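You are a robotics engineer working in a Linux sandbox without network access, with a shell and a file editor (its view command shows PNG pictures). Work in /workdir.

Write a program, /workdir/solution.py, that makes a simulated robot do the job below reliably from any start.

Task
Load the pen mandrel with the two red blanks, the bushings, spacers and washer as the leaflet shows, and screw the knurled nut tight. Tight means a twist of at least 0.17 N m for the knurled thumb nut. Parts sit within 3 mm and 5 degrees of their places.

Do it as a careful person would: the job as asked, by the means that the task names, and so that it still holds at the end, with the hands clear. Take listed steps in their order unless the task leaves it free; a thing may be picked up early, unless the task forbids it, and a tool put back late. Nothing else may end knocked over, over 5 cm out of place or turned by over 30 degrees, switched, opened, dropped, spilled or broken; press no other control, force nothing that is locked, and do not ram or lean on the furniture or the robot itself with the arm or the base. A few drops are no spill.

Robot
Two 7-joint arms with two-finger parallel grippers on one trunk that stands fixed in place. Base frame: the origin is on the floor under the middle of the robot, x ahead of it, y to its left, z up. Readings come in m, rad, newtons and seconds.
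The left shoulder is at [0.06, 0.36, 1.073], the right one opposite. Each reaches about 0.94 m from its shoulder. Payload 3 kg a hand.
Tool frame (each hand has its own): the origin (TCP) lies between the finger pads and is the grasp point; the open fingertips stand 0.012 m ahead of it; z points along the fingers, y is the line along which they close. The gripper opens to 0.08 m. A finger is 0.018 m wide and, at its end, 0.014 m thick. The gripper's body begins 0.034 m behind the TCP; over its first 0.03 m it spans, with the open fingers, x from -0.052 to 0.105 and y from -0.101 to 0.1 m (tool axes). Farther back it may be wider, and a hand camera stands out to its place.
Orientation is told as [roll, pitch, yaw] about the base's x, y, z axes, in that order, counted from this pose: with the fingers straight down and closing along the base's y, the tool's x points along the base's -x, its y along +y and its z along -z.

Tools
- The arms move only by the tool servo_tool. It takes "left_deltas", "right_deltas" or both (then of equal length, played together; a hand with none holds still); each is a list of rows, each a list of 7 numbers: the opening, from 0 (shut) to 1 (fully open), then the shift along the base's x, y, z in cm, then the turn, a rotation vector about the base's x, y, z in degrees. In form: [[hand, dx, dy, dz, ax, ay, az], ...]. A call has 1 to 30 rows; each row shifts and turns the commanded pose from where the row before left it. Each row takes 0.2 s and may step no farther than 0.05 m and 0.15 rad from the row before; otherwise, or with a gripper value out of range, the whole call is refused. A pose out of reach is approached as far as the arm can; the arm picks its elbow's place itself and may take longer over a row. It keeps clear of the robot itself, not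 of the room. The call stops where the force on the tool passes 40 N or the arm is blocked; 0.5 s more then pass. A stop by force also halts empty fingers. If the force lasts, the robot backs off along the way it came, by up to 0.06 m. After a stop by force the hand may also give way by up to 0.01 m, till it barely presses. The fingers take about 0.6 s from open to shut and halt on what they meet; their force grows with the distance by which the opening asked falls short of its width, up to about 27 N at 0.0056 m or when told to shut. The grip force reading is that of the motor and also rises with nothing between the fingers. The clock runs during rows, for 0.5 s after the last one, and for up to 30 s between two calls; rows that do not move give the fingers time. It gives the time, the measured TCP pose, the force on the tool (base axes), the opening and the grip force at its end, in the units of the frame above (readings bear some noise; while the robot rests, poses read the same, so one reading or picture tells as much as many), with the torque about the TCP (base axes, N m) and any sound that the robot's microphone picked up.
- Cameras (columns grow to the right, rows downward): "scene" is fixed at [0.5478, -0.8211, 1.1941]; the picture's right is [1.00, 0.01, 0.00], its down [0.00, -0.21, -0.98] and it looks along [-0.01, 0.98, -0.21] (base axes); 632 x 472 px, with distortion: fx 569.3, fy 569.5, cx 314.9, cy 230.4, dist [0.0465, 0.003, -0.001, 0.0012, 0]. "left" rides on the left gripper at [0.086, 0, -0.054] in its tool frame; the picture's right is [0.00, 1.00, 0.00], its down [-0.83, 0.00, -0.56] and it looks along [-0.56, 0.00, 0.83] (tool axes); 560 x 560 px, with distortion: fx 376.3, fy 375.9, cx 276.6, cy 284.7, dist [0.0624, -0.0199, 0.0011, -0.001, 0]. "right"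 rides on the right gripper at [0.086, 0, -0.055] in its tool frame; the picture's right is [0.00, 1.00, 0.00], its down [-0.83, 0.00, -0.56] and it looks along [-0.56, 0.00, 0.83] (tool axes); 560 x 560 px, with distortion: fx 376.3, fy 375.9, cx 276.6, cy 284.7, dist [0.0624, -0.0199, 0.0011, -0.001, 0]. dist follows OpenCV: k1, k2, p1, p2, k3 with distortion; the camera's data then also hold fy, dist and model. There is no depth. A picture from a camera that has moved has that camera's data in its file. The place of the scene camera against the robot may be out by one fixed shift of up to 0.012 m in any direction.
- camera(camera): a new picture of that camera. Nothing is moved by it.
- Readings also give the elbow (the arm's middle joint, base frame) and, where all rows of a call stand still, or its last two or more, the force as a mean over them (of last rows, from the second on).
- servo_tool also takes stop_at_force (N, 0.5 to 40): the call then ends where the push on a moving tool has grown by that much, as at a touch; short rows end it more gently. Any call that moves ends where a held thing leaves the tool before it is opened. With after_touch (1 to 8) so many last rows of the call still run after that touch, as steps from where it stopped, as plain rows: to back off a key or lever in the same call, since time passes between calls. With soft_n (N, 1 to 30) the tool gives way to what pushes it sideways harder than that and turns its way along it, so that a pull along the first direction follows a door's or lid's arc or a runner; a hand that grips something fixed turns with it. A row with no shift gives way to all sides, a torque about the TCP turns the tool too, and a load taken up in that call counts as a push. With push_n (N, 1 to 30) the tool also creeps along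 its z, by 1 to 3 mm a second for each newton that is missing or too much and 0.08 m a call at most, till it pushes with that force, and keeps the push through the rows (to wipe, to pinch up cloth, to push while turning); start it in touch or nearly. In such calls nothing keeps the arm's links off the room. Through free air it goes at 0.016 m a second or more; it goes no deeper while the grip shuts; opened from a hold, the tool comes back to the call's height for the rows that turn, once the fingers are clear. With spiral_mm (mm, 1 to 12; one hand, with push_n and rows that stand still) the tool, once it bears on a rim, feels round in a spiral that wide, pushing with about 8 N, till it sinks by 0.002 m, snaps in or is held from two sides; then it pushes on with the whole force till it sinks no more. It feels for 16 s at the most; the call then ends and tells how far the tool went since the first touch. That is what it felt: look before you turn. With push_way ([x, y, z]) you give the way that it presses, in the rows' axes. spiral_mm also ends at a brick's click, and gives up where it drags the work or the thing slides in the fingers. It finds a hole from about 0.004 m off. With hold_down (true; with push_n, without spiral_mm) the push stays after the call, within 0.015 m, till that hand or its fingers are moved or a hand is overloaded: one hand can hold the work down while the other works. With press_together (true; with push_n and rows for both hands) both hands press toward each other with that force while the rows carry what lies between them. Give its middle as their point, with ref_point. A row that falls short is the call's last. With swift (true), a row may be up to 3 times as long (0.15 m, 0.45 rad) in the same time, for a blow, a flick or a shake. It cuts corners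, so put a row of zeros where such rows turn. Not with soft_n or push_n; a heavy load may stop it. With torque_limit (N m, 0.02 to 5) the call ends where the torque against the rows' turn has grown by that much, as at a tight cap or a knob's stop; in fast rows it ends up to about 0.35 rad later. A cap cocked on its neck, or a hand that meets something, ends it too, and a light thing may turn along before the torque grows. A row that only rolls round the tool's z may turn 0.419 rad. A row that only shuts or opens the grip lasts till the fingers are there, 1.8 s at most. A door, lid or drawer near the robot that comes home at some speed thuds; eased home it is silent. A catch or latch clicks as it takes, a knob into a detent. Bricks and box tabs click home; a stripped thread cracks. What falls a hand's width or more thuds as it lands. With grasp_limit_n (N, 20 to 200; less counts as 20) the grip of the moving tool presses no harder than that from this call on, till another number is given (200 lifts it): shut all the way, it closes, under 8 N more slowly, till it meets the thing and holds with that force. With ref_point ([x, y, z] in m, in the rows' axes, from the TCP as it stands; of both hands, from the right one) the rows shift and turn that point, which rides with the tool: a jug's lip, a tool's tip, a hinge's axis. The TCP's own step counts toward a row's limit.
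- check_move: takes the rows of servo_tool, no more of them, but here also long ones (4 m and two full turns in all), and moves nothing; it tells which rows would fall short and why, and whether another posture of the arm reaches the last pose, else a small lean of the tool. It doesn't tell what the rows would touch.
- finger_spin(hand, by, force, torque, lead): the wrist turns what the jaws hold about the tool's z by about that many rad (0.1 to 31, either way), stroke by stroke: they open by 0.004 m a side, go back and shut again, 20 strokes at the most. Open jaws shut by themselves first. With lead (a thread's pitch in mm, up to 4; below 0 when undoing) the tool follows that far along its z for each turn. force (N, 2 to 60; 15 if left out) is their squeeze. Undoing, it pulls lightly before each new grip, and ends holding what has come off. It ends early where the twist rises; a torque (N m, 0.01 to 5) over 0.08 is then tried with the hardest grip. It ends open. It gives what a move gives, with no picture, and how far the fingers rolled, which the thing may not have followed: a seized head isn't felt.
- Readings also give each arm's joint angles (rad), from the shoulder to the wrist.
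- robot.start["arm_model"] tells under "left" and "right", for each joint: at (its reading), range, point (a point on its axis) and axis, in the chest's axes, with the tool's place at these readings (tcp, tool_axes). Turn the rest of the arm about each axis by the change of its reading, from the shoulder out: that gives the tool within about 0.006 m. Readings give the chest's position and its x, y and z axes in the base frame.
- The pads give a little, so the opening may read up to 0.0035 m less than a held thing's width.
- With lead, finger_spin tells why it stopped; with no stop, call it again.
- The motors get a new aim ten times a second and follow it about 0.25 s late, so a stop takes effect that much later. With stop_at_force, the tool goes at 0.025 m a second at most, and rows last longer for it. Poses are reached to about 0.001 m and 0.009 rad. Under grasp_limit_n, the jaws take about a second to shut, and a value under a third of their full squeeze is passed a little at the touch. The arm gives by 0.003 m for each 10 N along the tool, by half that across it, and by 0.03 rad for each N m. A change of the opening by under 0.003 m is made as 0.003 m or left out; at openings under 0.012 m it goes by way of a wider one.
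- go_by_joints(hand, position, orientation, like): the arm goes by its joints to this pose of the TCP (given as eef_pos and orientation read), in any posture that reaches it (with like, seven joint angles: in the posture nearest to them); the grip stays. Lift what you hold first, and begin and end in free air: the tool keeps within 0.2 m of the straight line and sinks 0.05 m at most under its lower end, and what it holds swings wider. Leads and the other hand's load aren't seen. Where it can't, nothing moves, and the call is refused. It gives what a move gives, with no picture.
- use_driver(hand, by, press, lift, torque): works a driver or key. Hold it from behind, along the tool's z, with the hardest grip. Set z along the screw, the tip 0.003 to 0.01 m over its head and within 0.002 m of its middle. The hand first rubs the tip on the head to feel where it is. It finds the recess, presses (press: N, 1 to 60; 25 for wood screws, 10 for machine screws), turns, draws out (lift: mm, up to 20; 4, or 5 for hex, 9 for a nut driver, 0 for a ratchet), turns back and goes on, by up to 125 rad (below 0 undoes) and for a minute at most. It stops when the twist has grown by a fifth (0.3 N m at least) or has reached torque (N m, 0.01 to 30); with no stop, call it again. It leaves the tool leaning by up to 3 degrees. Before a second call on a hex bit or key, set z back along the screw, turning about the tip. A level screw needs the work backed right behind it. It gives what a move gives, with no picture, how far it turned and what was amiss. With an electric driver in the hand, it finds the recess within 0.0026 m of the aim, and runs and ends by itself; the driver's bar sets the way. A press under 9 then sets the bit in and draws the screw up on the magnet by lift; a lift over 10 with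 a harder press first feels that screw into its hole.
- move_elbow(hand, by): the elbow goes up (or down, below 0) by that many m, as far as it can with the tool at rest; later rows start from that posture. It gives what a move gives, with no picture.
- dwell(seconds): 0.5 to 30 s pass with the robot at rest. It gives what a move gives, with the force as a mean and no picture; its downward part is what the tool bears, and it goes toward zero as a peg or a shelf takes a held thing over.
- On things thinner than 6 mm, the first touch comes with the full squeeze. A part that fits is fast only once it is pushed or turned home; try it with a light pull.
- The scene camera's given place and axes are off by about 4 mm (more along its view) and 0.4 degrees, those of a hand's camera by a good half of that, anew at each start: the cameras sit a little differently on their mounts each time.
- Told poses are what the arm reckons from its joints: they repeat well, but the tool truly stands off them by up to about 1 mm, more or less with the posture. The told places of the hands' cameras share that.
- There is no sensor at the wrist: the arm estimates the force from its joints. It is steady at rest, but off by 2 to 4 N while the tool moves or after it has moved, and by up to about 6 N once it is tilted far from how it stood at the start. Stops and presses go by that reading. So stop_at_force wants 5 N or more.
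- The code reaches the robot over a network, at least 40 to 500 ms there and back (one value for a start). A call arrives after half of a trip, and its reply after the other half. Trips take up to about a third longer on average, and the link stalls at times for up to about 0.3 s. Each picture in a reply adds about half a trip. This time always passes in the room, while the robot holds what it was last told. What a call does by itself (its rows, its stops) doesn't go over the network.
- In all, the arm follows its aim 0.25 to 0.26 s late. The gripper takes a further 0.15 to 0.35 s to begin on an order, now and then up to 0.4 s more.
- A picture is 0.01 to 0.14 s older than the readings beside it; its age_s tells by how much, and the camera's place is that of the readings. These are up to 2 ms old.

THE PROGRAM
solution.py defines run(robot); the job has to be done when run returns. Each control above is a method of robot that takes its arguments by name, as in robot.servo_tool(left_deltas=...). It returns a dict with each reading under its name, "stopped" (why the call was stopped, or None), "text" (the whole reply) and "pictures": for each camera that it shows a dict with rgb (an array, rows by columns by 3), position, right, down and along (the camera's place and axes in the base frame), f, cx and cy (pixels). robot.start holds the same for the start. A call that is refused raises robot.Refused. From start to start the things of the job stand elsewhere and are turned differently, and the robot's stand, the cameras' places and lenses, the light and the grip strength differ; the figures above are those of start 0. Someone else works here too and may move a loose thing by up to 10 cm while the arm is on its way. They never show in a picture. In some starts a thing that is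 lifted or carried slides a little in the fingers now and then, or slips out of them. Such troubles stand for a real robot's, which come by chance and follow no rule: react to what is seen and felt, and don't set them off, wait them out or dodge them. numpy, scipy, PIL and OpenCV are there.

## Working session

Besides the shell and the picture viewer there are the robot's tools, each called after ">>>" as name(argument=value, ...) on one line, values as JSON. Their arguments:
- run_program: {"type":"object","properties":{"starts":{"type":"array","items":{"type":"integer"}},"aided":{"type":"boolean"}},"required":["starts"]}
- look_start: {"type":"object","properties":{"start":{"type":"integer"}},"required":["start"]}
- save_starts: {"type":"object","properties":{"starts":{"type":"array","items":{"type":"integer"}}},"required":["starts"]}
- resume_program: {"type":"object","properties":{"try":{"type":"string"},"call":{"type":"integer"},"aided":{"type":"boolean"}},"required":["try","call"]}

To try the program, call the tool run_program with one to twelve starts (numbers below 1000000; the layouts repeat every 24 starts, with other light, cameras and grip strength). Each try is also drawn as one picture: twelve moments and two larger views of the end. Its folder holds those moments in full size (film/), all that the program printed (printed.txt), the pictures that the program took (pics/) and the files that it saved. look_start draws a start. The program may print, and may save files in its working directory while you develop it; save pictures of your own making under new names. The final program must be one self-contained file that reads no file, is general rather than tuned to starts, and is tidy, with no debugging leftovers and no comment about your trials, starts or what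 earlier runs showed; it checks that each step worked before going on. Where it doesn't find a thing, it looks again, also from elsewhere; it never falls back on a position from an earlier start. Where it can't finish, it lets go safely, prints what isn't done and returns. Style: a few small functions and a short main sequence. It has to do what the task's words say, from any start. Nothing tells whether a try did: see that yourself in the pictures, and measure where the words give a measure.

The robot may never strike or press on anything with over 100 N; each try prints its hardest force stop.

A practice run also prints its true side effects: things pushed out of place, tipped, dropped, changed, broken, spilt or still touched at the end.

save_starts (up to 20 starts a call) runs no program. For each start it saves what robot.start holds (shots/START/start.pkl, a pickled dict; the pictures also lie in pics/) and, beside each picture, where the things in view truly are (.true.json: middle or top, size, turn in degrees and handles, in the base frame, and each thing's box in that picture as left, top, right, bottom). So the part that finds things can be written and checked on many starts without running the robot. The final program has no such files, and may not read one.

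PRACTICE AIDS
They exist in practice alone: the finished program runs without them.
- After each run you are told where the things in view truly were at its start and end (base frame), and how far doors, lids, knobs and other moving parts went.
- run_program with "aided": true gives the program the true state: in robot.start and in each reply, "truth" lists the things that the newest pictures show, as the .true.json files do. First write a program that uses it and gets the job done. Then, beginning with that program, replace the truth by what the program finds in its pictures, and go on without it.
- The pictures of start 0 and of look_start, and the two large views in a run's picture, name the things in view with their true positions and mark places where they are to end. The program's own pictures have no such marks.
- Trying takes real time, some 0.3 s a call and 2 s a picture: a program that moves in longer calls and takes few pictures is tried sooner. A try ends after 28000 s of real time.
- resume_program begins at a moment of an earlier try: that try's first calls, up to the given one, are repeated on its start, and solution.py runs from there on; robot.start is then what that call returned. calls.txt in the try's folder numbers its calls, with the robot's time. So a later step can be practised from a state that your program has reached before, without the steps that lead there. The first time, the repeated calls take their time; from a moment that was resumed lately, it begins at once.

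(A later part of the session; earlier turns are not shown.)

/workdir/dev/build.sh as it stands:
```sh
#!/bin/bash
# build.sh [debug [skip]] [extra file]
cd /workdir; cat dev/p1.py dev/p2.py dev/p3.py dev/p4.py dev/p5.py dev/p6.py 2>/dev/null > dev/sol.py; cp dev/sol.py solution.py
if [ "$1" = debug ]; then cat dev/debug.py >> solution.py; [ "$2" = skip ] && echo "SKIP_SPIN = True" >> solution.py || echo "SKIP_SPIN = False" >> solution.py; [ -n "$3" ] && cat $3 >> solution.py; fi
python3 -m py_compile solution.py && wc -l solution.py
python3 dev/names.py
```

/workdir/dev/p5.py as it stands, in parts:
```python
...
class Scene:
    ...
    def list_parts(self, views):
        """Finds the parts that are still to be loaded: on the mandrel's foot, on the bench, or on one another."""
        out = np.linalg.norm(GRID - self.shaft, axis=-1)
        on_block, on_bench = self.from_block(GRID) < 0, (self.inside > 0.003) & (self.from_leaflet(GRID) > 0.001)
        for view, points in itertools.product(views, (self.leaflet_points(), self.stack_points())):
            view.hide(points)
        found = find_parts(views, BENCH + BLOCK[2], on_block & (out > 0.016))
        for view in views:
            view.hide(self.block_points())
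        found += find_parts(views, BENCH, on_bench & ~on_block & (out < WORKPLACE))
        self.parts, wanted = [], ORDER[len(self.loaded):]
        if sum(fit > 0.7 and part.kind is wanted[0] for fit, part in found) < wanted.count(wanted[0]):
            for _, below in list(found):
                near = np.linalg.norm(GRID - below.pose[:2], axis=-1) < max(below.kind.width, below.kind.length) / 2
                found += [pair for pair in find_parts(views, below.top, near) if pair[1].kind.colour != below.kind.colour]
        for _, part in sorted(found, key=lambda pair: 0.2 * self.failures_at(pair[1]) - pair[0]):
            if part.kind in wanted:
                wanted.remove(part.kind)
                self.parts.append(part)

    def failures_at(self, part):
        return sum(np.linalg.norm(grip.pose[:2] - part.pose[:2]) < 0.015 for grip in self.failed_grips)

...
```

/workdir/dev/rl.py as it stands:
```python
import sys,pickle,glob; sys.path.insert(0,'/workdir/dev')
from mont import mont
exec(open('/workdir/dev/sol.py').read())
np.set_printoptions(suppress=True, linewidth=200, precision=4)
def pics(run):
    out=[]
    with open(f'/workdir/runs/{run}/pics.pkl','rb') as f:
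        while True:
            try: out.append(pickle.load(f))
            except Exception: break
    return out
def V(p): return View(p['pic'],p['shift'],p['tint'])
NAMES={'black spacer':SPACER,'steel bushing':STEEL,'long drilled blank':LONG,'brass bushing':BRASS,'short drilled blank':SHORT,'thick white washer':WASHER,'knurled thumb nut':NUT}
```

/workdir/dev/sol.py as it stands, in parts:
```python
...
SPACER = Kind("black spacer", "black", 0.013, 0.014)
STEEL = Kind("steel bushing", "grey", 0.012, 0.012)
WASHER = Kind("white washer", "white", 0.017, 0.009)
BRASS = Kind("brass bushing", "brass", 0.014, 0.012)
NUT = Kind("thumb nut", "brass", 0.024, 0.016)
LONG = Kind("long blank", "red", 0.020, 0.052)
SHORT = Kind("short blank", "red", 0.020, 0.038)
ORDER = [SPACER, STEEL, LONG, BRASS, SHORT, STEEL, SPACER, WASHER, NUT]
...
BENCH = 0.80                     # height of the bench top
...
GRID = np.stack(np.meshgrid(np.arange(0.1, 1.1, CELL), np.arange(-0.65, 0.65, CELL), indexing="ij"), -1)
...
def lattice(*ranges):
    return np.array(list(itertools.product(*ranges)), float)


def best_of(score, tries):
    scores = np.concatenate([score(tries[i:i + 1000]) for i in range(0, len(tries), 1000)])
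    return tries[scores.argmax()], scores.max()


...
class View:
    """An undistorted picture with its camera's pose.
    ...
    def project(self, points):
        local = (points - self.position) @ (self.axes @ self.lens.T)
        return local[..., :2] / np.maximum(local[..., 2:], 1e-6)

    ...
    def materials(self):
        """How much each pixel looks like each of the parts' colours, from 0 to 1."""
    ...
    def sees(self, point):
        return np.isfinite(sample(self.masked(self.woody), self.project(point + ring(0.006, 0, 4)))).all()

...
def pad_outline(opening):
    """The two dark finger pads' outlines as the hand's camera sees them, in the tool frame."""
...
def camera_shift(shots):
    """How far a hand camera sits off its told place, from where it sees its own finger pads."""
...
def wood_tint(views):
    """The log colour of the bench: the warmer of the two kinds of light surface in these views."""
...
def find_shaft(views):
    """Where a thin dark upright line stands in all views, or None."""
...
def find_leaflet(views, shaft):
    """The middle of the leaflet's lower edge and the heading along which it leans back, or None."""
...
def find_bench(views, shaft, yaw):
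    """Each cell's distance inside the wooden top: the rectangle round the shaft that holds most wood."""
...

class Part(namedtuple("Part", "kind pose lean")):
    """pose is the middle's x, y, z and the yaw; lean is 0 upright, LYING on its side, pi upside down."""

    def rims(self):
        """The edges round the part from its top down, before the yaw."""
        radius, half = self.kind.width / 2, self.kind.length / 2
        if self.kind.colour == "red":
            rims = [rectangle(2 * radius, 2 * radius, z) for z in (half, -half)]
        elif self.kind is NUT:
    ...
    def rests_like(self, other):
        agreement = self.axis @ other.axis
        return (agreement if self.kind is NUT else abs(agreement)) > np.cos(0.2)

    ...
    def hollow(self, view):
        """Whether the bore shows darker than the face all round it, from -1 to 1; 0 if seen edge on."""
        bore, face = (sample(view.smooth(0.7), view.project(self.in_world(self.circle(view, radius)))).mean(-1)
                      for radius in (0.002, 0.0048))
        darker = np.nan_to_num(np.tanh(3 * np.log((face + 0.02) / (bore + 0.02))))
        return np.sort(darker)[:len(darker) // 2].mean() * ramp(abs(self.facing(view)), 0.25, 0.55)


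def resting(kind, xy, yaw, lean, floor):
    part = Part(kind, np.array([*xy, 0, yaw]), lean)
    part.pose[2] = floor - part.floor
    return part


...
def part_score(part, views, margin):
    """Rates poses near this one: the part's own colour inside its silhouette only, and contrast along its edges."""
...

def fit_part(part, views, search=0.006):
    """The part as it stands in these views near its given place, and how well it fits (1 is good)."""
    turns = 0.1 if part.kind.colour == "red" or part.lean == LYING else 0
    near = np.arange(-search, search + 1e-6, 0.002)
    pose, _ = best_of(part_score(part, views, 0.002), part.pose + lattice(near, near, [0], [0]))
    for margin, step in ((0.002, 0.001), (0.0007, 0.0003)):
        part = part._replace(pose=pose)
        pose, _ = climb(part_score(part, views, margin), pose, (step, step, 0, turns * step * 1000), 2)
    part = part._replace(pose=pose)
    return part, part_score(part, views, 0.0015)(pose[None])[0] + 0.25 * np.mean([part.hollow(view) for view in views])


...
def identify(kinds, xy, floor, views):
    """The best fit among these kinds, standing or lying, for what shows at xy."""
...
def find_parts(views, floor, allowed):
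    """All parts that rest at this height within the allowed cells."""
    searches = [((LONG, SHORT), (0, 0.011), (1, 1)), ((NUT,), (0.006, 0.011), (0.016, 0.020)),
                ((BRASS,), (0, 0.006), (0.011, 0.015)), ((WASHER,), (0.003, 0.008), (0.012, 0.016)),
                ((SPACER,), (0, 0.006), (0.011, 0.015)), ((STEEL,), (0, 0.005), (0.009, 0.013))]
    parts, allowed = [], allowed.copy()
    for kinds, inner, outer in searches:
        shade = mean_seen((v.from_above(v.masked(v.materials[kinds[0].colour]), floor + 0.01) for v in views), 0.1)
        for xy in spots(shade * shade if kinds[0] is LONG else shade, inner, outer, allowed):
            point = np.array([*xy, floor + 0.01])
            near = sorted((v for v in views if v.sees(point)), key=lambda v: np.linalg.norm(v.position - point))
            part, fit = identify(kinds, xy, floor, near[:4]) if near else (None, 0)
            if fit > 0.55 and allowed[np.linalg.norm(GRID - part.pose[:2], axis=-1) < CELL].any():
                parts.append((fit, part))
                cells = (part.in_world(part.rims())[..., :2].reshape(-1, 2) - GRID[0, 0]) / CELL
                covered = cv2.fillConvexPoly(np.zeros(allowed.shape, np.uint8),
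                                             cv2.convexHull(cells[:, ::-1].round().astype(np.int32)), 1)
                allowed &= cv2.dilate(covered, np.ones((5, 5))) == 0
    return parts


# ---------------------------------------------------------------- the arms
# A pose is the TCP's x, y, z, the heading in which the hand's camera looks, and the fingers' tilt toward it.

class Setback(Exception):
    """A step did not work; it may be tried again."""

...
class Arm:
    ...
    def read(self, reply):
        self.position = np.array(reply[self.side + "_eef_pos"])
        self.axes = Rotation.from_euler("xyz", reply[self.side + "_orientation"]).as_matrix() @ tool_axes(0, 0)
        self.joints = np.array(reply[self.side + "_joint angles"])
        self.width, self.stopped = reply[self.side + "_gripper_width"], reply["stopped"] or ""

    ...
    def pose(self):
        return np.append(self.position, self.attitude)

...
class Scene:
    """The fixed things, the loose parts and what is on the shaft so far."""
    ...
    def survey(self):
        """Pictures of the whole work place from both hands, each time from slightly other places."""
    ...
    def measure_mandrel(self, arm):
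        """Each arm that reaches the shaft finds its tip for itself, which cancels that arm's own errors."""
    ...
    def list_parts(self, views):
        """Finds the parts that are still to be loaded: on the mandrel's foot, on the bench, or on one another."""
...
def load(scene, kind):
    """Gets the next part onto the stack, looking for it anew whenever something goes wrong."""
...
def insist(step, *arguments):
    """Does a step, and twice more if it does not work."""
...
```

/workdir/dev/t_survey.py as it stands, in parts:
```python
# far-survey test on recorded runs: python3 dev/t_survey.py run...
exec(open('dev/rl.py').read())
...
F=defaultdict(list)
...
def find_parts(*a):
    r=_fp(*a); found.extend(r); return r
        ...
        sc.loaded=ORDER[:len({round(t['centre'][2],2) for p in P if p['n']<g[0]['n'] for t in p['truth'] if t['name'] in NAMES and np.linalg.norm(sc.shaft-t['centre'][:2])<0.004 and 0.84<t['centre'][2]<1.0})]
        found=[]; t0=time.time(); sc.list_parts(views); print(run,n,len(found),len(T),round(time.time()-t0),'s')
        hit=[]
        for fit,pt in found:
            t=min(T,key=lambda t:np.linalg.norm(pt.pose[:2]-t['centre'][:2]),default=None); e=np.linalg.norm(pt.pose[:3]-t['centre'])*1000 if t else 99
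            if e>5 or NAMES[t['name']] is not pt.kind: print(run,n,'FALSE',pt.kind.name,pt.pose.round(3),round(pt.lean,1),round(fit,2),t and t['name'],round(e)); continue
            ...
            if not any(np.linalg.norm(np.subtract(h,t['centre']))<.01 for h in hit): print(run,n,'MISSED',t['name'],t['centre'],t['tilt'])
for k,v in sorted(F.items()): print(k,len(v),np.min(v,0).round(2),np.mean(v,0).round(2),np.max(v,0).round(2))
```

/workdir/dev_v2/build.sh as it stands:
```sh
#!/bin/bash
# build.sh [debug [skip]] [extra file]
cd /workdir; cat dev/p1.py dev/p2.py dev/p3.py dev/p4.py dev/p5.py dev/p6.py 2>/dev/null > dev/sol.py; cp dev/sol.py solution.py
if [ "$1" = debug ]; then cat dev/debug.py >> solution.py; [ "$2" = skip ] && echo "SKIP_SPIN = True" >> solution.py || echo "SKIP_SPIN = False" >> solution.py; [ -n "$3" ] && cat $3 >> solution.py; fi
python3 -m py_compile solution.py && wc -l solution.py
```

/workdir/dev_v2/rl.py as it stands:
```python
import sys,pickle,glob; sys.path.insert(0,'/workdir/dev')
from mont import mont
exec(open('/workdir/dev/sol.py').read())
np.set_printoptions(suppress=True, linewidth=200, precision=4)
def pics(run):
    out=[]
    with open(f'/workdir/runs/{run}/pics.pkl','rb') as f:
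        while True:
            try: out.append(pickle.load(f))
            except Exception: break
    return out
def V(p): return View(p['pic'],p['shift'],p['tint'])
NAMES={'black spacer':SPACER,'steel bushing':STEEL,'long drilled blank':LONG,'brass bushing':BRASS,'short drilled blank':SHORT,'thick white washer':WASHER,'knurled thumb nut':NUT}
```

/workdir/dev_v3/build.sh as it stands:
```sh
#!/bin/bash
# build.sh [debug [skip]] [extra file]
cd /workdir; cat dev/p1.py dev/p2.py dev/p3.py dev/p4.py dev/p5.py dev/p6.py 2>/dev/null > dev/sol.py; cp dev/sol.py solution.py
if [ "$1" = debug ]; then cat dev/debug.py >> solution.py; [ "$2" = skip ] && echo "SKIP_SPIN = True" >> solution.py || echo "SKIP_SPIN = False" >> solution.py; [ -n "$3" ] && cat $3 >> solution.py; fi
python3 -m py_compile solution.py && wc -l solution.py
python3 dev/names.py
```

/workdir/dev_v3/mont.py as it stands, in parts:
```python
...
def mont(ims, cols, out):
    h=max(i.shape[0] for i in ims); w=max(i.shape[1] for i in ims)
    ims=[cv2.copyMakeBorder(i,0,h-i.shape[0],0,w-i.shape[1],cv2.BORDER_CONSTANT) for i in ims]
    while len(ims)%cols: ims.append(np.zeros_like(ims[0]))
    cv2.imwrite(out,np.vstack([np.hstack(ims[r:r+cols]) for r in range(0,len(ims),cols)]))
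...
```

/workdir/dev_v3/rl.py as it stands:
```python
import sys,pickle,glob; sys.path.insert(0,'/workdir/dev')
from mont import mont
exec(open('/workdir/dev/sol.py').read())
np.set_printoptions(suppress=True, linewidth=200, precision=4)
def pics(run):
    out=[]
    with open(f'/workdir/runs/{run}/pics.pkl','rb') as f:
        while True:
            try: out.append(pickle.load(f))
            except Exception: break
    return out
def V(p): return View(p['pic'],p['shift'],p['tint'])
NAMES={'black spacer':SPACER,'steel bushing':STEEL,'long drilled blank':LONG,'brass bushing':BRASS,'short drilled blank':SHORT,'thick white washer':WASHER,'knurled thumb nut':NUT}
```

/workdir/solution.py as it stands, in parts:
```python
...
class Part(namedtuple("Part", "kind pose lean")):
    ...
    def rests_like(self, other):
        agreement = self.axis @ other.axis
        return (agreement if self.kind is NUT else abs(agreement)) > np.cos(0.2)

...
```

```bash
cd /workdir && python3 - <<'E'
import sys; sys.path.insert(0,'dev'); from ed import sub
s=open('dev/p5.py').read()
a=s.index("        self.parts, wanted = [], ORDER[len(self.loaded):]"); b=s.index("    def failures_at")
s=s[:a]+'''        wanted = ORDER[len(self.loaded):]
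        if sum(fit > SURE and part.kind is wanted[0] for fit, part in found) < wanted.count(wanted[0]):
            found += [pair for fit, part in found if fit > SURE for pair in find_perched(views, part)]
        self.parts = []
        for _, part in sorted(found, key=lambda pair: 0.2 * self.failures_at(pair[1]) - pair[0]):
            if part.kind in wanted and all(np.linalg.norm((part.pose - one.pose)[:3]) > 0.007 for one in self.parts):
                wanted.remove(part.kind)
                self.parts.append(part)

'''+s[b:]
open('dev/p5.py','w').write(s)
sub('''    """All parts that rest at this height within the allowed cells."""''','''    """All parts that rest at this height within the allowed cells, each with its fit."""''')
sub('''                parts.append((fit, part))
                cells =''','''                parts.append((fit, part))
            if fit > SURE:
                cells =''')
sub('''                allowed &= cv2.dilate(covered, np.ones((5, 5))) == 0
    return parts
''','''                allowed &= cv2.dilate(covered, np.ones((5, 5))) == 0
    return parts


def find_perched(views, below):
    """The parts that have come to rest on top of another one."""
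    on_top = np.linalg.norm(GRID - below.pose[:2], axis=-1) < max(below.kind.width, below.kind.length) / 2
    return [(fit, part) for fit, part in find_parts(views, below.top, on_top) if part.kind.colour != below.kind.colour]
''')
sub('if fit > 0.55 and allowed[','if fit > LIKELY and allowed[')
sub('''class Part(namedtuple(''','''LIKELY, SURE = 0.55, 0.75  # how well a part's model has to fit the pictures


class Part(namedtuple(''')
s=open('dev/t_survey.py').read()
s=s.replace("for fit,pt in found:","for fit,pt in [f for f in found if any(f[1] is q for q in sc.parts)]:").replace("pt.pose[:2]-t['centre'][:2]),default","pt.pose[:3]-t['centre']),default").replace("; print(run,n,len(found),len(T),round(time.time()-t0),'s')","; F['time',0].append([time.time()-t0,len(found)])")
open('dev/t_survey.py','w').write(s)
E
dev/build.sh debug noskip; (N=3 python3 dev/t_survey.py 022_start{96,97,98,99,100,101} 018_start{30,35} > tmp/a.txt 2>&1 &); N=5 python3 dev/t_survey.py 022_start{102,103,104,105,107} 018_start{28,33}; sleep 30; cat tmp/a.txt
```

```text
1262 solution.py
('black spacer', False) 23 [0.93 0.07] [1.07 1.21] [1.2 2.2]
('brass bushing', False) 10 [1.16 0.4 ] [1.26 1.25] [1.38 1.94]
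('brass bushing', True) 1 [0.86 0.88] [0.86 0.88] [0.86 0.88]
('long blank', False) 9 [0.8  0.36] [1.1  1.53] [1.25 2.67]
('long blank', True) 1 [0.79 1.23] [0.79 1.23] [0.79 1.23]
('short blank', False) 11 [0.96 0.2 ] [1.05 1.35] [1.12 2.6 ]
('steel bushing', False) 23 [0.96 0.1 ] [1.08 1.56] [1.2  2.94]
('thumb nut', False) 16 [1.12 0.62] [1.22 1.49] [1.32 2.1 ]
('thumb nut', True) 1 [0.85 2.46] [0.85 2.46] [0.85 2.46]
('time', 0) 17 [2.99 1.  ] [10.91  7.  ] [15.6 11. ]
('white washer', False) 15 [0.97 0.91] [1.09 1.56] [1.35 2.76]
022_start100 0 FALSE steel bushing [ 0.87  -0.316  0.806  2.512] 1.6 0.63 black spacer 216
022_start100 0 MISSED steel bushing [0.618, -0.004, 0.806] 0
('black spacer', False) 18 [0.8 0.1] [1.05 1.77] [1.19 3.54]
('black spacer', True) 2 [1.04 0.59] [1.05 0.66] [1.06 0.73]
('brass bushing', False) 8 [0.84 0.27] [1.15 1.68] [1.33 3.15]
('long blank', False) 8 [0.86 0.28] [1.09 1.09] [1.18 1.94]
('short blank', False) 8 [0.74 0.23] [0.96 1.13] [1.11 2.16]
('steel bushing', False) 16 [0.63 0.43] [1.02 1.41] [1.22 2.25]
('thumb nut', False) 14 [0.76 0.43] [1.21 1.61] [1.39 4.46]
('time', 0) 14 [2.99 2.  ] [13.4   7.71] [25.9 15. ]
('white washer', False) 12 [0.79 0.94] [1.02 1.7 ] [1.23 3.26]
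('white washer', True) 2 [0.59 0.7 ] [0.67 1.06] [0.76 1.41]
```

```bash
cd /workdir && grep -h -B4 "SETBACK in approach the steel" runs/022_start100/dbg.txt runs/022_start104/dbg.txt | cut -c1-130; cat > tmp/f.py <<'E'
exec(open('dev/rl.py').read())
P=pics('022_start100'); cal={p['side']:(p['shift'],p['tint']) for p in P}
views=[View(p['pic'],*cal[p['side']]) for p in P[:8]]
ims=[]
for xy in ((0.618,-0.004),(0.48,0.164)):
    pt=np.array([*xy,.81]); near=sorted((v for v in views if v.sees(pt)),key=lambda v:np.linalg.norm(v.position-pt))[:4]
    part,fit=identify([STEEL],xy,BENCH,near); print(part.pose,part.lean,fit,[round(fit_part(part,[v],0)[1],2) for v in near])
    for v in near:
        c=v.project(part.pose[:3]); M=np.array([[3,0,80-3*c[0]],[0,3,80-3*c[1]]])
        ims.append(np.vstack([cv2.warpAffine(v.rgb,M,(160,160),flags=cv2.INTER_CUBIC)[...,::-1],cv2.cvtColor(cv2.warpAffine((v.materials['grey']*255).astype(np.uint8),M,(160,160)),8)]))
mont(ims,8,'tmp/f.png')
E
python3 tmp/f.py
```

```text
[176 361.1] > approach (<steel bushing [ 0.8696 -0.3163  0.806 ] 143.9 lean 90> <right h144 t-40 s-0.3 m7.7>)
[182 378.6]   fit_part = (<steel bushing [ 0.8727 -0.3128  0.806 ] 165.1 lean 90> 0.545)
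[184 382.1]   fit_part = (<steel bushing [ 0.8722 -0.3147  0.806 ] 165.4 lean 90> 0.478)
[184 382.1]   identify = (<steel bushing [ 0.8714 -0.3143  0.806 ] 105.5 lean 90> 0.519)
[184 382.1] SETBACK in approach the steel bushing is no longer where it was
--
[258 493.8] > approach (<steel bushing [ 0.8301 -0.2778  0.806 ] 130.6 lean 90> <right h131 t-30 s-0.2 m8.0>)
[264 510.0]   fit_part = (<steel bushing [ 0.8354 -0.2776  0.806 ] 135.6 lean 90> 0.569)
[266 513.2]   fit_part = (<steel bushing [ 0.8348 -0.2789  0.806 ] 138.0 lean 90> 0.469)
[266 513.2]   identify = (<steel bushing [ 0.8357 -0.2777  0.806 ] -24.2 lean 90> 0.555)
[266 513.2] SETBACK in approach the steel bushing is no longer where it was
[ 0.6183 -0.0041  0.806   0.    ] 0 0.6270392891019583 [np.float64(1.08), np.float64(1.14), np.float64(1.12), np.float64(1.15)]
[0.479  0.1649 0.806  0.    ] 0 0.8148397480448087 [np.float64(1.2), np.float64(1.04), np.float64(1.14)]
```

View /workdir/tmp/f.png

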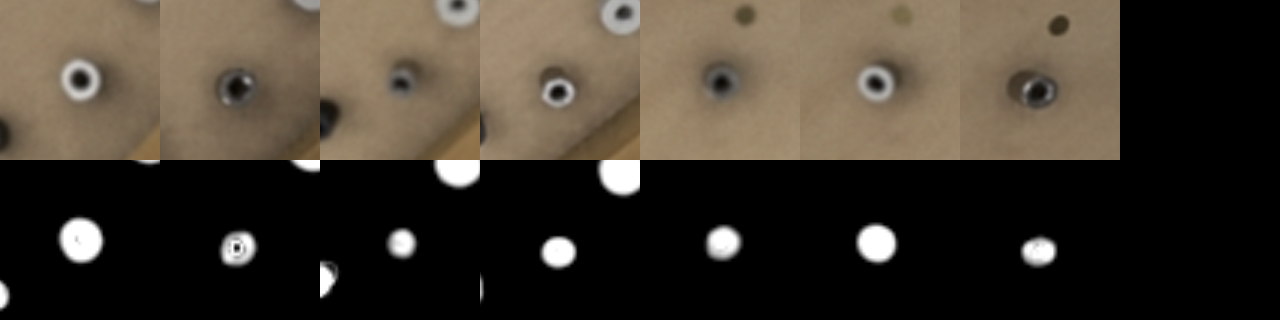

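```bash
cd /workdir && python3 - <<'E'
import sys; sys.path.insert(0,'dev'); from ed import sub
sub('''    return part, part_score(part, views, 0.0015)(pose[None])[0] + 0.25 * np.mean([part.hollow(view) for view in views])
''','''    return part, np.mean([agreement(part, view) for view in views])
''')
sub('''def fit_part(part, views, search=0.006):''','''def agreement(part, view):
    """How well the part fits one view, whose aim may be off by half a degree."""
    near = np.linspace(-0.009, 0.009, 7) * np.linalg.norm(part.pose[:3] - view.position)
    pose, fit = best_of(part_score(part, [view], 0.0015), part.pose + lattice(near, near, [0], [0]))
    return fit + 0.25 * part._replace(pose=pose).hollow(view)


def fit_part(part, views, search=0.006):''')
sub('''        agreement = self.axis @ other.axis
        return (agreement if self.kind is NUT else abs(agreement)) > np.cos(0.2)''','''        cosine = self.axis @ other.axis
        return (cosine if self.kind is NUT else abs(cosine)) > np.cos(0.2)''')
s=open('dev/t_survey.py').read()
s=s.replace("        hit=[]\n","        hit=[]\n        for fit,pt in found:\n            if not any(pt is q for q in sc.parts): F['x '+pt.kind.name,bool(pt.lean),min(np.linalg.norm(pt.pose[:2]-t['centre'][:2]) for t in T)<.015,pt.floor>.801].append([fit])\n")
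s=s.replace("print(k,len(v)","print(*k,len(v)")
open('dev/t_survey.py','w').write(s)
E
dev/build.sh debug noskip; (N=3 python3 dev/t_survey.py 022_start{96,97,98,99,100,101} 018_start{30,35} 020_start{51,53} > tmp/a.txt 2>&1 &); N=5 python3 dev/t_survey.py 022_start{102,103,104,105,107} 018_start{28,33} 013_start{2,6} 017_start6 2>&1 | tail -32; sleep 30; echo; cat tmp/a.txt
```

```text
1269 solution.py
Traceback (most recent call last):
  File "/workdir/dev/t_survey.py", line 35, in <module>
    if not any(pt is q for q in sc.parts): F['x '+pt.kind.name,bool(pt.lean),min(np.linalg.norm(pt.pose[:2]-t['centre'][:2]) for t in T)<.015,pt.floor>.801].append([fit])
                                                                             ~~~^^^^^^^^^^^^^^^^^^^^^^^^^^^^^^^^^^^^^^^^^^^^^^^^^^^^^^^^
ValueError: min() iterable argument is empty
```

```bash
cd /workdir && sed -i "s/min(np.linalg.norm(pt.pose\[:2\]-t\['centre'\]\[:2\]) for t in T)<.015/any(np.linalg.norm(pt.pose[:2]-t['centre'][:2])<.015 for t in T)/" dev/t_survey.py; N=5 python3 dev/t_survey.py 022_start{102,103,104,105,107} 018_start{28,33} 013_start{2,6} 2>&1 | tail -32; echo; cat tmp/a.txt
```

```text
013_start2 4 FALSE long blank [0.475 0.301 0.81  0.896] 1.6 0.89 None 99
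013_start2 4 FALSE thumb nut [ 0.693 -0.147  0.812 -0.801] 1.6 0.95 None 99
013_start2 4 FALSE brass bushing [ 0.787 -0.159  0.806  0.   ] 0 1.28 None 99
013_start2 4 FALSE black spacer [0.653 0.054 0.806 0.325] 1.6 0.69 None 99
013_start2 4 FALSE steel bushing [ 0.706 -0.081  0.806  0.   ] 0 1.24 None 99
013_start2 4 FALSE steel bushing [ 0.432  0.152  0.806 -0.132] 1.6 0.9 None 99
013_start6 1 FALSE steel bushing [ 0.697 -0.154  0.819 -0.19 ] 1.6 0.61 black spacer 13
black spacer False 27 [1.02 0.07] [1.12 1.33] [1.22 2.58]
black spacer True 1 [0.84 1.64] [0.84 1.64] [0.84 1.64]
brass bushing False 12 [1.22 0.4 ] [1.29 1.37] [1.38 2.28]
brass bushing True 2 [1.02 0.88] [1.02 1.14] [1.02 1.39]
long blank False 11 [0.87 0.36] [1.13 1.37] [1.25 2.67]
long blank True 2 [0.88 1.25] [0.9  1.29] [0.92 1.33]
short blank False 13 [1.03 0.18] [1.11 1.27] [1.16 2.6 ]
short blank True 1 [0.89 1.06] [0.89 1.06] [0.89 1.06]
steel bushing False 28 [1.03 0.1 ] [1.15 1.41] [1.24 2.94]
thumb nut False 18 [1.13 0.62] [1.3  1.51] [1.39 2.1 ]
thumb nut True 2 [0.93 2.19] [0.96 2.32] [0.98 2.46]
time 0 24 [3. 2.] [18.93  9.29] [47.18 20.  ]
white washer False 17 [0.99 0.91] [1.15 1.58] [1.33 2.76]
white washer True 1 [0.75 0.51] [0.75 0.51] [0.75 0.51]
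x brass bushing False False True 4 [0.9] [0.93] [0.96]
x brass bushing True False True 2 [0.59] [0.6] [0.61]
x brass bushing True True True 1 [0.66] [0.66] [0.66]
x long blank True False True 11 [0.58] [0.59] [0.65]
x short blank True False True 5 [0.56] [0.63] [0.66]
x steel bushing False False True 4 [0.73] [0.75] [0.79]
x steel bushing False True True 1 [0.79] [0.79] [0.79]
x steel bushing True False False 26 [0.56] [0.61] [0.72]
x steel bushing True False True 1 [0.7] [0.7] [0.7]
x white washer False True False 3 [0.59] [0.62] [0.64]
x white washer True True True 1 [0.63] [0.63] [0.63]

018_start35 0 FALSE short blank [ 0.553  0.223  0.819 -0.6  ] 0 1.13 long drilled blank 7
018_start35 0 MISSED long drilled blank [0.553, 0.224, 0.826] 0
018_start35 0 MISSED short drilled blank [0.532, 0.259, 0.819] 0
black spacer False 25 [0.87 0.1 ] [1.1  1.89] [1.23 4.47]
black spacer True 2 [1.05 0.59] [1.06 0.66] [1.07 0.73]
brass bushing False 12 [1.13 0.27] [1.28 2.02] [1.36 3.35]
long blank False 9 [0.89 0.28] [1.09 1.09] [1.21 1.95]
short blank False 11 [0.84 0.29] [1.01 1.41] [1.14 3.68]
steel bushing False 24 [0.98 0.27] [1.14 1.32] [1.26 2.31]
thumb nut False 19 [0.91 0.43] [1.31 1.86] [1.4  4.46]
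time 0 19 [3.47 2.  ] [15.62  8.63] [31.62 13.  ]
white washer False 17 [0.93 0.93] [1.15 1.6 ] [1.26 3.26]
white washer True 2 [0.72 0.72] [0.79 1.09] [0.86 1.46]
x black spacer False True True 1 [0.75] [0.75] [0.75]
x brass bushing False True True 2 [0.81] [0.82] [0.84]
x brass bushing True True True 1 [0.55] [0.55] [0.55]
x short blank False True False 1 [1.03] [1.03] [1.03]
x steel bushing False True True 1 [0.74] [0.74] [0.74]
x steel bushing True False False 25 [0.55] [0.6] [0.68]
x steel bushing True True False 1 [0.63] [0.63] [0.63]
x steel bushing True True True 1 [0.68] [0.68] [0.68]
x thumb nut True True True 3 [0.74] [0.77] [0.82]
x white washer False True True 3 [0.95] [1.04] [1.12]
x white washer True False False 3 [0.6] [0.62] [0.64]
```

```bash
cd /workdir && cat > dev/t_conf.py <<'E'
# margins between look-alikes, far (joint vs per-view) and near
exec(open('dev/rl.py').read())
import re
from collections import defaultdict
F=defaultdict(list)
def both(part,views):
    part,fit=fit_part(part,views,0.004); return part_score(part,views,0.0015)(part.pose[None])[0]+0.25*np.mean([part.hollow(v) for v in views]),fit
W=np.array([0,.3,.5,1])
for d in sorted(glob.glob('runs/018_*')+glob.glob('runs/02[02]_*')):
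    P=pics(d[5:])
    if sys.argv[1]=='far':
        cal={p['side']:(p['shift'],p['tint']) for p in P if p['shift'].any()}
        if len(cal)<2: continue
        views=[View(p['pic'],*cal[p['side']]) for p in P[:8]]
        for t in {t['name']:t for p in P[:8] for t in p['truth']}.values():
            k=NAMES.get(t['name'])
            if k not in (LONG,SHORT,NUT): continue
            pt=np.array(t['centre']); near=sorted((v for v in views if v.sees(pt)),key=lambda v:np.linalg.norm(v.position-pt))[:4]
            alt=(NUT,np.pi) if k is NUT else (LONG if k is SHORT else SHORT,0)
            a,b=(max((both(resting(kk,pt[:2],y,l,BENCH),near) for y in ((0,.5,1) if k is not NUT else (0,))),key=sum) for kk,l in ((k,0),alt))
            F[k.name].append(W*(a[0]-b[0])+(1-W)*(a[1]-b[1]))
    else:
        for l in open(d+'/dbg.txt'):
            m=re.search(r'approach = <(\w+ \w+) \[([^\]]*)\] (\S+) lean (\d+)',l)
            if not m or (d[5:8]=='018' and m[4]=='0'): continue
            n=int(l[1:].split()[0]); k=next(k for k in ORDER if k.name==m[1]); xyz=np.array(m[2].split(),float)
            vs=[V(p) for p in P if n-5<p['n']<=n][:2]
            group=[g for g in ((LONG,SHORT),(NUT,BRASS),(WASHER,STEEL,SPACER)) if k in g][0]
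            f={kk:identify([kk],xyz[:2],BENCH,vs)[1] for kk in group}
            F[k.name+m[4]].append([f[k],f[k]-max(v for kk,v in f.items() if kk is not k)])
for k,v in sorted(F.items()): print(k,len(v),'min',np.min(v,0).round(2),'mean',np.mean(v,0).round(2),'neg',(np.array(v)<0).sum(0))
E
(python3 dev/t_conf.py near > tmp/a.txt 2>&1 &); python3 dev/t_conf.py far; while pgrep -f t_conf.py >/dev/null; do sleep 3; done; cat tmp/a.txt
```

```text
long blank 36 min [-0.04  0.11  0.17  0.27] mean [0.15 0.25 0.32 0.48] neg [2 0 0 0]
short blank 36 min [0.3  0.32 0.34 0.27] mean [0.49 0.5  0.51 0.53] neg [0 0 0 0]
thumb nut 36 min [ 0.11  0.12  0.08 -0.01] mean [0.19 0.21 0.22 0.24] neg [0 0 0 1]
black spacer0 47 min [ 0.85 -0.18] mean [1.2  0.18] neg [0 7]
brass bushing0 23 min [1.36 0.86] mean [1.44 0.94] neg [0 0]
long blank0 24 min [1.35 0.55] mean [1.44 0.66] neg [0 0]
long blank90 1 min [1.21 0.18] mean [1.21 0.18] neg [0 0]
short blank0 23 min [1.4  0.68] mean [1.45 0.81] neg [0 0]
steel bushing0 47 min [1.28 0.68] mean [1.44 0.82] neg [0 0]
thumb nut0 23 min [1.42 0.9 ] mean [1.47 0.97] neg [0 0]
thumb nut180 1 min [1.45 0.92] mean [1.45 0.92] neg [0 0]
white washer0 22 min [1.14 0.54] mean [1.27 0.65] neg [0 0]
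```

```bash
cd /workdir && python3 - <<'E'
import sys; sys.path.insert(0,'dev'); from ed import sub
sub('''    """How well the part fits one view, whose aim may be off by half a degree."""
    near = np.linspace(-0.009, 0.009, 7) * np.linalg.norm(part.pose[:3] - view.position)
    pose, fit = best_of(part_score(part, [view], 0.0015), part.pose + lattice(near, near, [0], [0]))
    return fit + 0.25 * part._replace(pose=pose).hollow(view)
''','''    """How well the part fits one view: where it is, and if the view's aim may be off by half a degree."""
    near = np.linspace(-0.009, 0.009, 7) * np.linalg.norm(part.pose[:3] - view.position)
    score = part_score(part, [view], 0.0015)
    poses = np.array([part.pose, best_of(score, part.pose + lattice(near, near, [0], [0]))[0]])
    return (score(poses) + [0.25 * part._replace(pose=pose).hollow(view) for pose in poses]) @ (0.35, 0.65)
''')
sub('''    def rests_like(self, other):
        cosine = self.axis @ other.axis
        return (cosine if''','''    def is_like(self, other):
        """Whether the two are of one kind and rest in the same way."""
        cosine = self.axis @ other.axis
        return self.kind is other.kind and (cosine if''')
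sub('''            other, other_fit = identify([part.kind], seen.pose[:2], part.floor, views)
            if other_fit > 0.6 and not other.rests_like(part):
                return other
        if fit < 0.5 or''','''            kinds = [kind for kind in dict.fromkeys(ORDER) if kind.colour == part.kind.colour]
            other, other_fit = identify(kinds, seen.pose[:2], part.floor, views)
            if other_fit > SURE and not other.is_like(part):
                return other
        if fit < (0.45 if height == 0.1 else 0.63) or''')
sub("    If it proves to rest otherwise than it seemed to, the hand stays above it.","    If it proves to be another part, or to rest in another way, the hand stays above it.")
sub("if not seen.rests_like(part):","if not seen.is_like(part):")
sub('''def find_perched(views, below):
    """The parts that have come to rest on top of another one."""
    on_top = np.linalg.norm(GRID - below.pose[:2], axis=-1) < max(below.kind.width, below.kind.length) / 2
    return [(fit, part) for fit, part in find_parts(views, below.top, on_top) if part.kind.colour != below.kind.colour]
''','''def find_perched(views, kind, below):
    """A part of this kind that has come to rest on top of another one. That is rare, so its fit counts for less."""
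    on_top = np.linalg.norm(GRID - below.pose[:2], axis=-1) < max(below.kind.width, below.kind.length) / 2
    return [(fit - 0.15, part) for fit, part in find_parts(views, below.top, on_top) if part.kind is kind and fit > 0.7]
''')
sub('''            found += [pair for fit, part in found if fit > SURE for pair in find_perched(views, part)]''',
'''            others = [part for _, part in found if part.kind is not wanted[0]]
            found += [pair for part in others for pair in find_perched(views, wanted[0], part)]''')
E
dev/build.sh debug noskip; grep -n rests_like solution.py
(N=3 python3 dev/t_survey.py 022_start{96,97,98,99,100,101} 018_start{30,35} 020_start{51,53} > tmp/a.txt 2>&1 &); N=4 python3 dev/t_survey.py 022_start{102,103,104,105,107} 018_start{28,33} 013_start{2,6} 2>&1 | grep -v "False [0-9][0-9] \[[01]....* " | tail -32; while pgrep -f t_survey.py >/dev/null; do sleep 3; done; echo; cat tmp/a.txt
```

```text
1273 solution.py
013_start2 1 FALSE black spacer [0.653 0.054 0.806 0.334] 1.6 0.69 None 99
013_start2 1 FALSE steel bushing [ 0.706 -0.08   0.806  0.   ] 0 1.2 None 99
013_start2 1 FALSE steel bushing [ 0.432  0.152  0.806 -0.148] 1.6 0.88 None 99
013_start2 2 FALSE long blank [0.475 0.301 0.81  0.881] 1.6 0.86 None 99
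013_start2 2 FALSE short blank [ 0.766 -0.11   0.81  -0.029] 1.6 0.84 None 99
013_start2 2 FALSE thumb nut [ 0.693 -0.146  0.812  5.476] 1.6 1.05 None 99
013_start2 2 FALSE brass bushing [ 0.787 -0.159  0.806  0.   ] 0 1.23 None 99
013_start2 2 FALSE black spacer [0.653 0.054 0.806 0.357] 1.6 0.73 None 99
013_start2 2 FALSE steel bushing [ 0.706 -0.08   0.806  0.   ] 0 1.21 None 99
013_start2 2 FALSE steel bushing [ 0.432  0.152  0.806 -0.21 ] 1.6 0.9 None 99
013_start2 3 FALSE long blank [0.475 0.302 0.81  0.875] 1.6 0.76 None 99
013_start2 3 FALSE short blank [ 0.766 -0.11   0.81  -0.036] 1.6 0.88 None 99
013_start2 3 FALSE thumb nut [ 0.693 -0.146  0.812  5.471] 1.6 1.03 None 99
013_start2 3 FALSE brass bushing [ 0.787 -0.159  0.806  0.   ] 0 1.24 None 99
013_start2 3 FALSE black spacer [0.653 0.055 0.806 0.321] 1.6 0.69 None 99
013_start2 3 FALSE steel bushing [ 0.706 -0.08   0.806  0.   ] 0 1.2 None 99
013_start2 3 FALSE steel bushing [0.433 0.152 0.806 2.923] 1.6 0.88 None 99
black spacer True 1 [0.8  1.64] [0.8  1.64] [0.8  1.64]
brass bushing True 2 [0.95 0.88] [0.96 1.14] [0.97 1.39]
long blank True 2 [0.85 1.25] [0.89 1.29] [0.92 1.33]
short blank True 1 [0.89 1.06] [0.89 1.06] [0.89 1.06]
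thumb nut True 2 [0.88 2.19] [0.91 2.32] [0.94 2.46]
time 0 22 [3.14 2.  ] [18.42  8.45] [49.84 14.  ]
white washer True 1 [0.74 0.51] [0.74 0.51] [0.74 0.51]
x brass bushing False False True 3 [0.76] [0.77] [0.79]
x brass bushing True True True 1 [0.59] [0.59] [0.59]
x short blank True False True 3 [0.59] [0.59] [0.59]
x steel bushing False False True 3 [0.61] [0.63] [0.65]
x steel bushing False True True 1 [0.76] [0.76] [0.76]
x steel bushing True False True 1 [0.63] [0.63] [0.63]
x white washer False True False 4 [0.56] [0.6] [0.62]
x white washer True True True 1 [0.56] [0.56] [0.56]

black spacer False 25 [0.84 0.1 ] [1.07 1.89] [1.2  4.47]
black spacer True 2 [1.05 0.59] [1.06 0.66] [1.07 0.73]
brass bushing False 12 [1.1  0.27] [1.21 2.02] [1.34 3.35]
long blank False 10 [0.88 0.28] [1.08 1.02] [1.19 1.95]
short blank False 12 [0.83 0.23] [0.98 1.3 ] [1.12 3.68]
steel bushing False 24 [0.91 0.27] [1.08 1.32] [1.23 2.31]
thumb nut False 19 [0.87 0.43] [1.26 1.86] [1.39 4.46]
time 0 19 [3.15 2.  ] [15.34  8.32] [31.68 12.  ]
white washer False 17 [0.91 0.93] [1.11 1.6 ] [1.24 3.26]
white washer True 2 [0.67 0.72] [0.75 1.06] [0.82 1.41]
x black spacer False True True 1 [0.62] [0.62] [0.62]
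x brass bushing False True True 2 [0.68] [0.68] [0.69]
x steel bushing False True True 1 [0.61] [0.61] [0.61]
x steel bushing True False False 19 [0.56] [0.6] [0.65]
x steel bushing True True False 1 [0.62] [0.62] [0.62]
x steel bushing True True True 1 [0.57] [0.57] [0.57]
x thumb nut True True True 3 [0.63] [0.67] [0.73]
x white washer False True True 3 [0.78] [0.86] [0.92]
x white washer True False False 3 [0.57] [0.59] [0.61]
x white washer True True True 1 [0.63] [0.63] [0.63]
```

```bash
cd /workdir && cat > dev/x_resume.py <<'E'
def _explore(self):
    P=[]
    with open(f'/workdir/runs/{OLD}/pics.pkl','rb') as f:
        for _ in range(20): P.append(_pk.load(f))
    for arm in self.arms:
        p=[p for p in P if p['side']==arm.side]
        shots=[(View(q['pic']),pad_outline(q['width'])@q['axes'].T+q['pos']) for q in p[:4]]
        arm.shift,arm.tint=camera_shift(shots),wood_tint([v for v,_ in shots])
    cal={a.side:(a.shift,a.tint) for a in self.arms}
    views=[View(p['pic'],*cal[p['side']]) for p in P[:8]]
    self.surveys=1; self.shaft=find_shaft(views); self.leaflet=find_leaflet(views,self.shaft)
    self.loaded=ORDER[:LOADED]
    [self.measure_mandrel(arm) for arm in self.arms[::-1]]
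    self.inside=find_bench(views,self.shaft,self.yaw)
    self.list_parts(self.survey())
def _run(robot):
    scene = Scene([Arm(robot, "right"), Arm(robot, "left")]); _explore(scene)
    for kind in ORDER[LOADED:LOADED+COUNT]:
        load(scene, kind)
        if kind.colour == "red": insist(square_up, scene, kind)
        if kind is NUT: insist(tighten, scene)
        scene.loaded.append(kind)
E
cat > dev/res.sh <<'E'
#!/bin/bash
# res.sh OLD LOADED COUNT : debug build for resume_program
cd /workdir; (cat dev/x_resume.py; echo "OLD, LOADED, COUNT = '$1', $2, $3") > tmp/x.py; dev/build.sh debug noskip tmp/x.py
E
chmod +x dev/res.sh; dev/res.sh 022_start100 6 1; sed -n 255,259p runs/022_start100/calls.txt
```

```text
1296 solution.py
255 527.4 s servo_tool
256 527.8 s camera
257 529.0 s servo_tool
258 530.5 s servo_tool
259 532.2 s servo_tool
```

>>> resume_program(try="022_start100", call=257, aided=true)

```text
start 100: the program ran to its end; ended at 685 s after 76 calls; force stops 0; side effects: none; picture: runs/023_start100/film.png
truly, at the start (base frame, m): black spacer middle [0.851, -0.101, 0.807], turned 38.0 degrees; steel bushing middle [0.48, 0.164, 0.806], turned -136.0 degrees; long drilled blank middle [0.458, 0.236, 0.826], turned 166.0 degrees; brass bushing middle [0.526, 0.051, 0.806], turned -6.0 degrees; short drilled blank middle [0.586, 0.112, 0.819], turned -90.0 degrees; steel bushing middle [0.618, -0.004, 0.806], turned 130.0 degrees; black spacer middle [0.638, -0.04, 0.807], turned -88.0 degrees; thick white washer middle [0.583, 0.021, 0.804], turned -24.0 degrees; knurled thumb nut middle [0.772, -0.04, 0.808], turned -46.0 degrees
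truly, at the end (base frame, m): black spacer middle [0.672, 0.035, 0.987], turned 15.0 degrees; steel bushing middle [0.672, 0.035, 0.86], turned -138.0 degrees; long drilled blank middle [0.672, 0.035, 0.892], turned 135.0 degrees; brass bushing middle [0.672, 0.035, 0.924], turned -14.0 degrees; short drilled blank middle [0.672, 0.035, 0.949], turned -136.0 degrees; steel bushing middle [0.672, 0.035, 0.974], turned 144.0 degrees; black spacer middle [0.672, 0.035, 0.847], turned -57.0 degrees; thick white washer middle [0.583, 0.021, 0.804], turned -24.0 degrees; knurled thumb nut middle [0.772, -0.04, 0.808], turned -46.0 degrees; mandrel leaflet middle [0.867, 0.089, 0.923], turned -45.0 degrees
truly, parts that move: start button slides from 0 (shut) to 4 (open) mm: -0 at the start, -0 to -0 on the way, -0 at the end; stop button slides from 0 (shut) to 4 (open) mm: -0 at the start, -0 to -0 on the way, -0 at the end; direction switch turns from 0 (shut) to 80 (open) degrees: 0 at the start, 0 to 0 on the way, 0 at the end; speed dial turns from 0 (shut) to 270 (open) degrees: 60 at the start, 60 to 60 on the way, 60 at the end; main switch turns from 0 (shut) to 90 (open) degrees: 90 at the start, 90 to 90 on the way, 90 at the end
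```

```bash
cd /workdir && dev/build.sh debug noskip && rm -rf dev_v3 && cp -r dev dev_v3
```

```text
1273 solution.py
```

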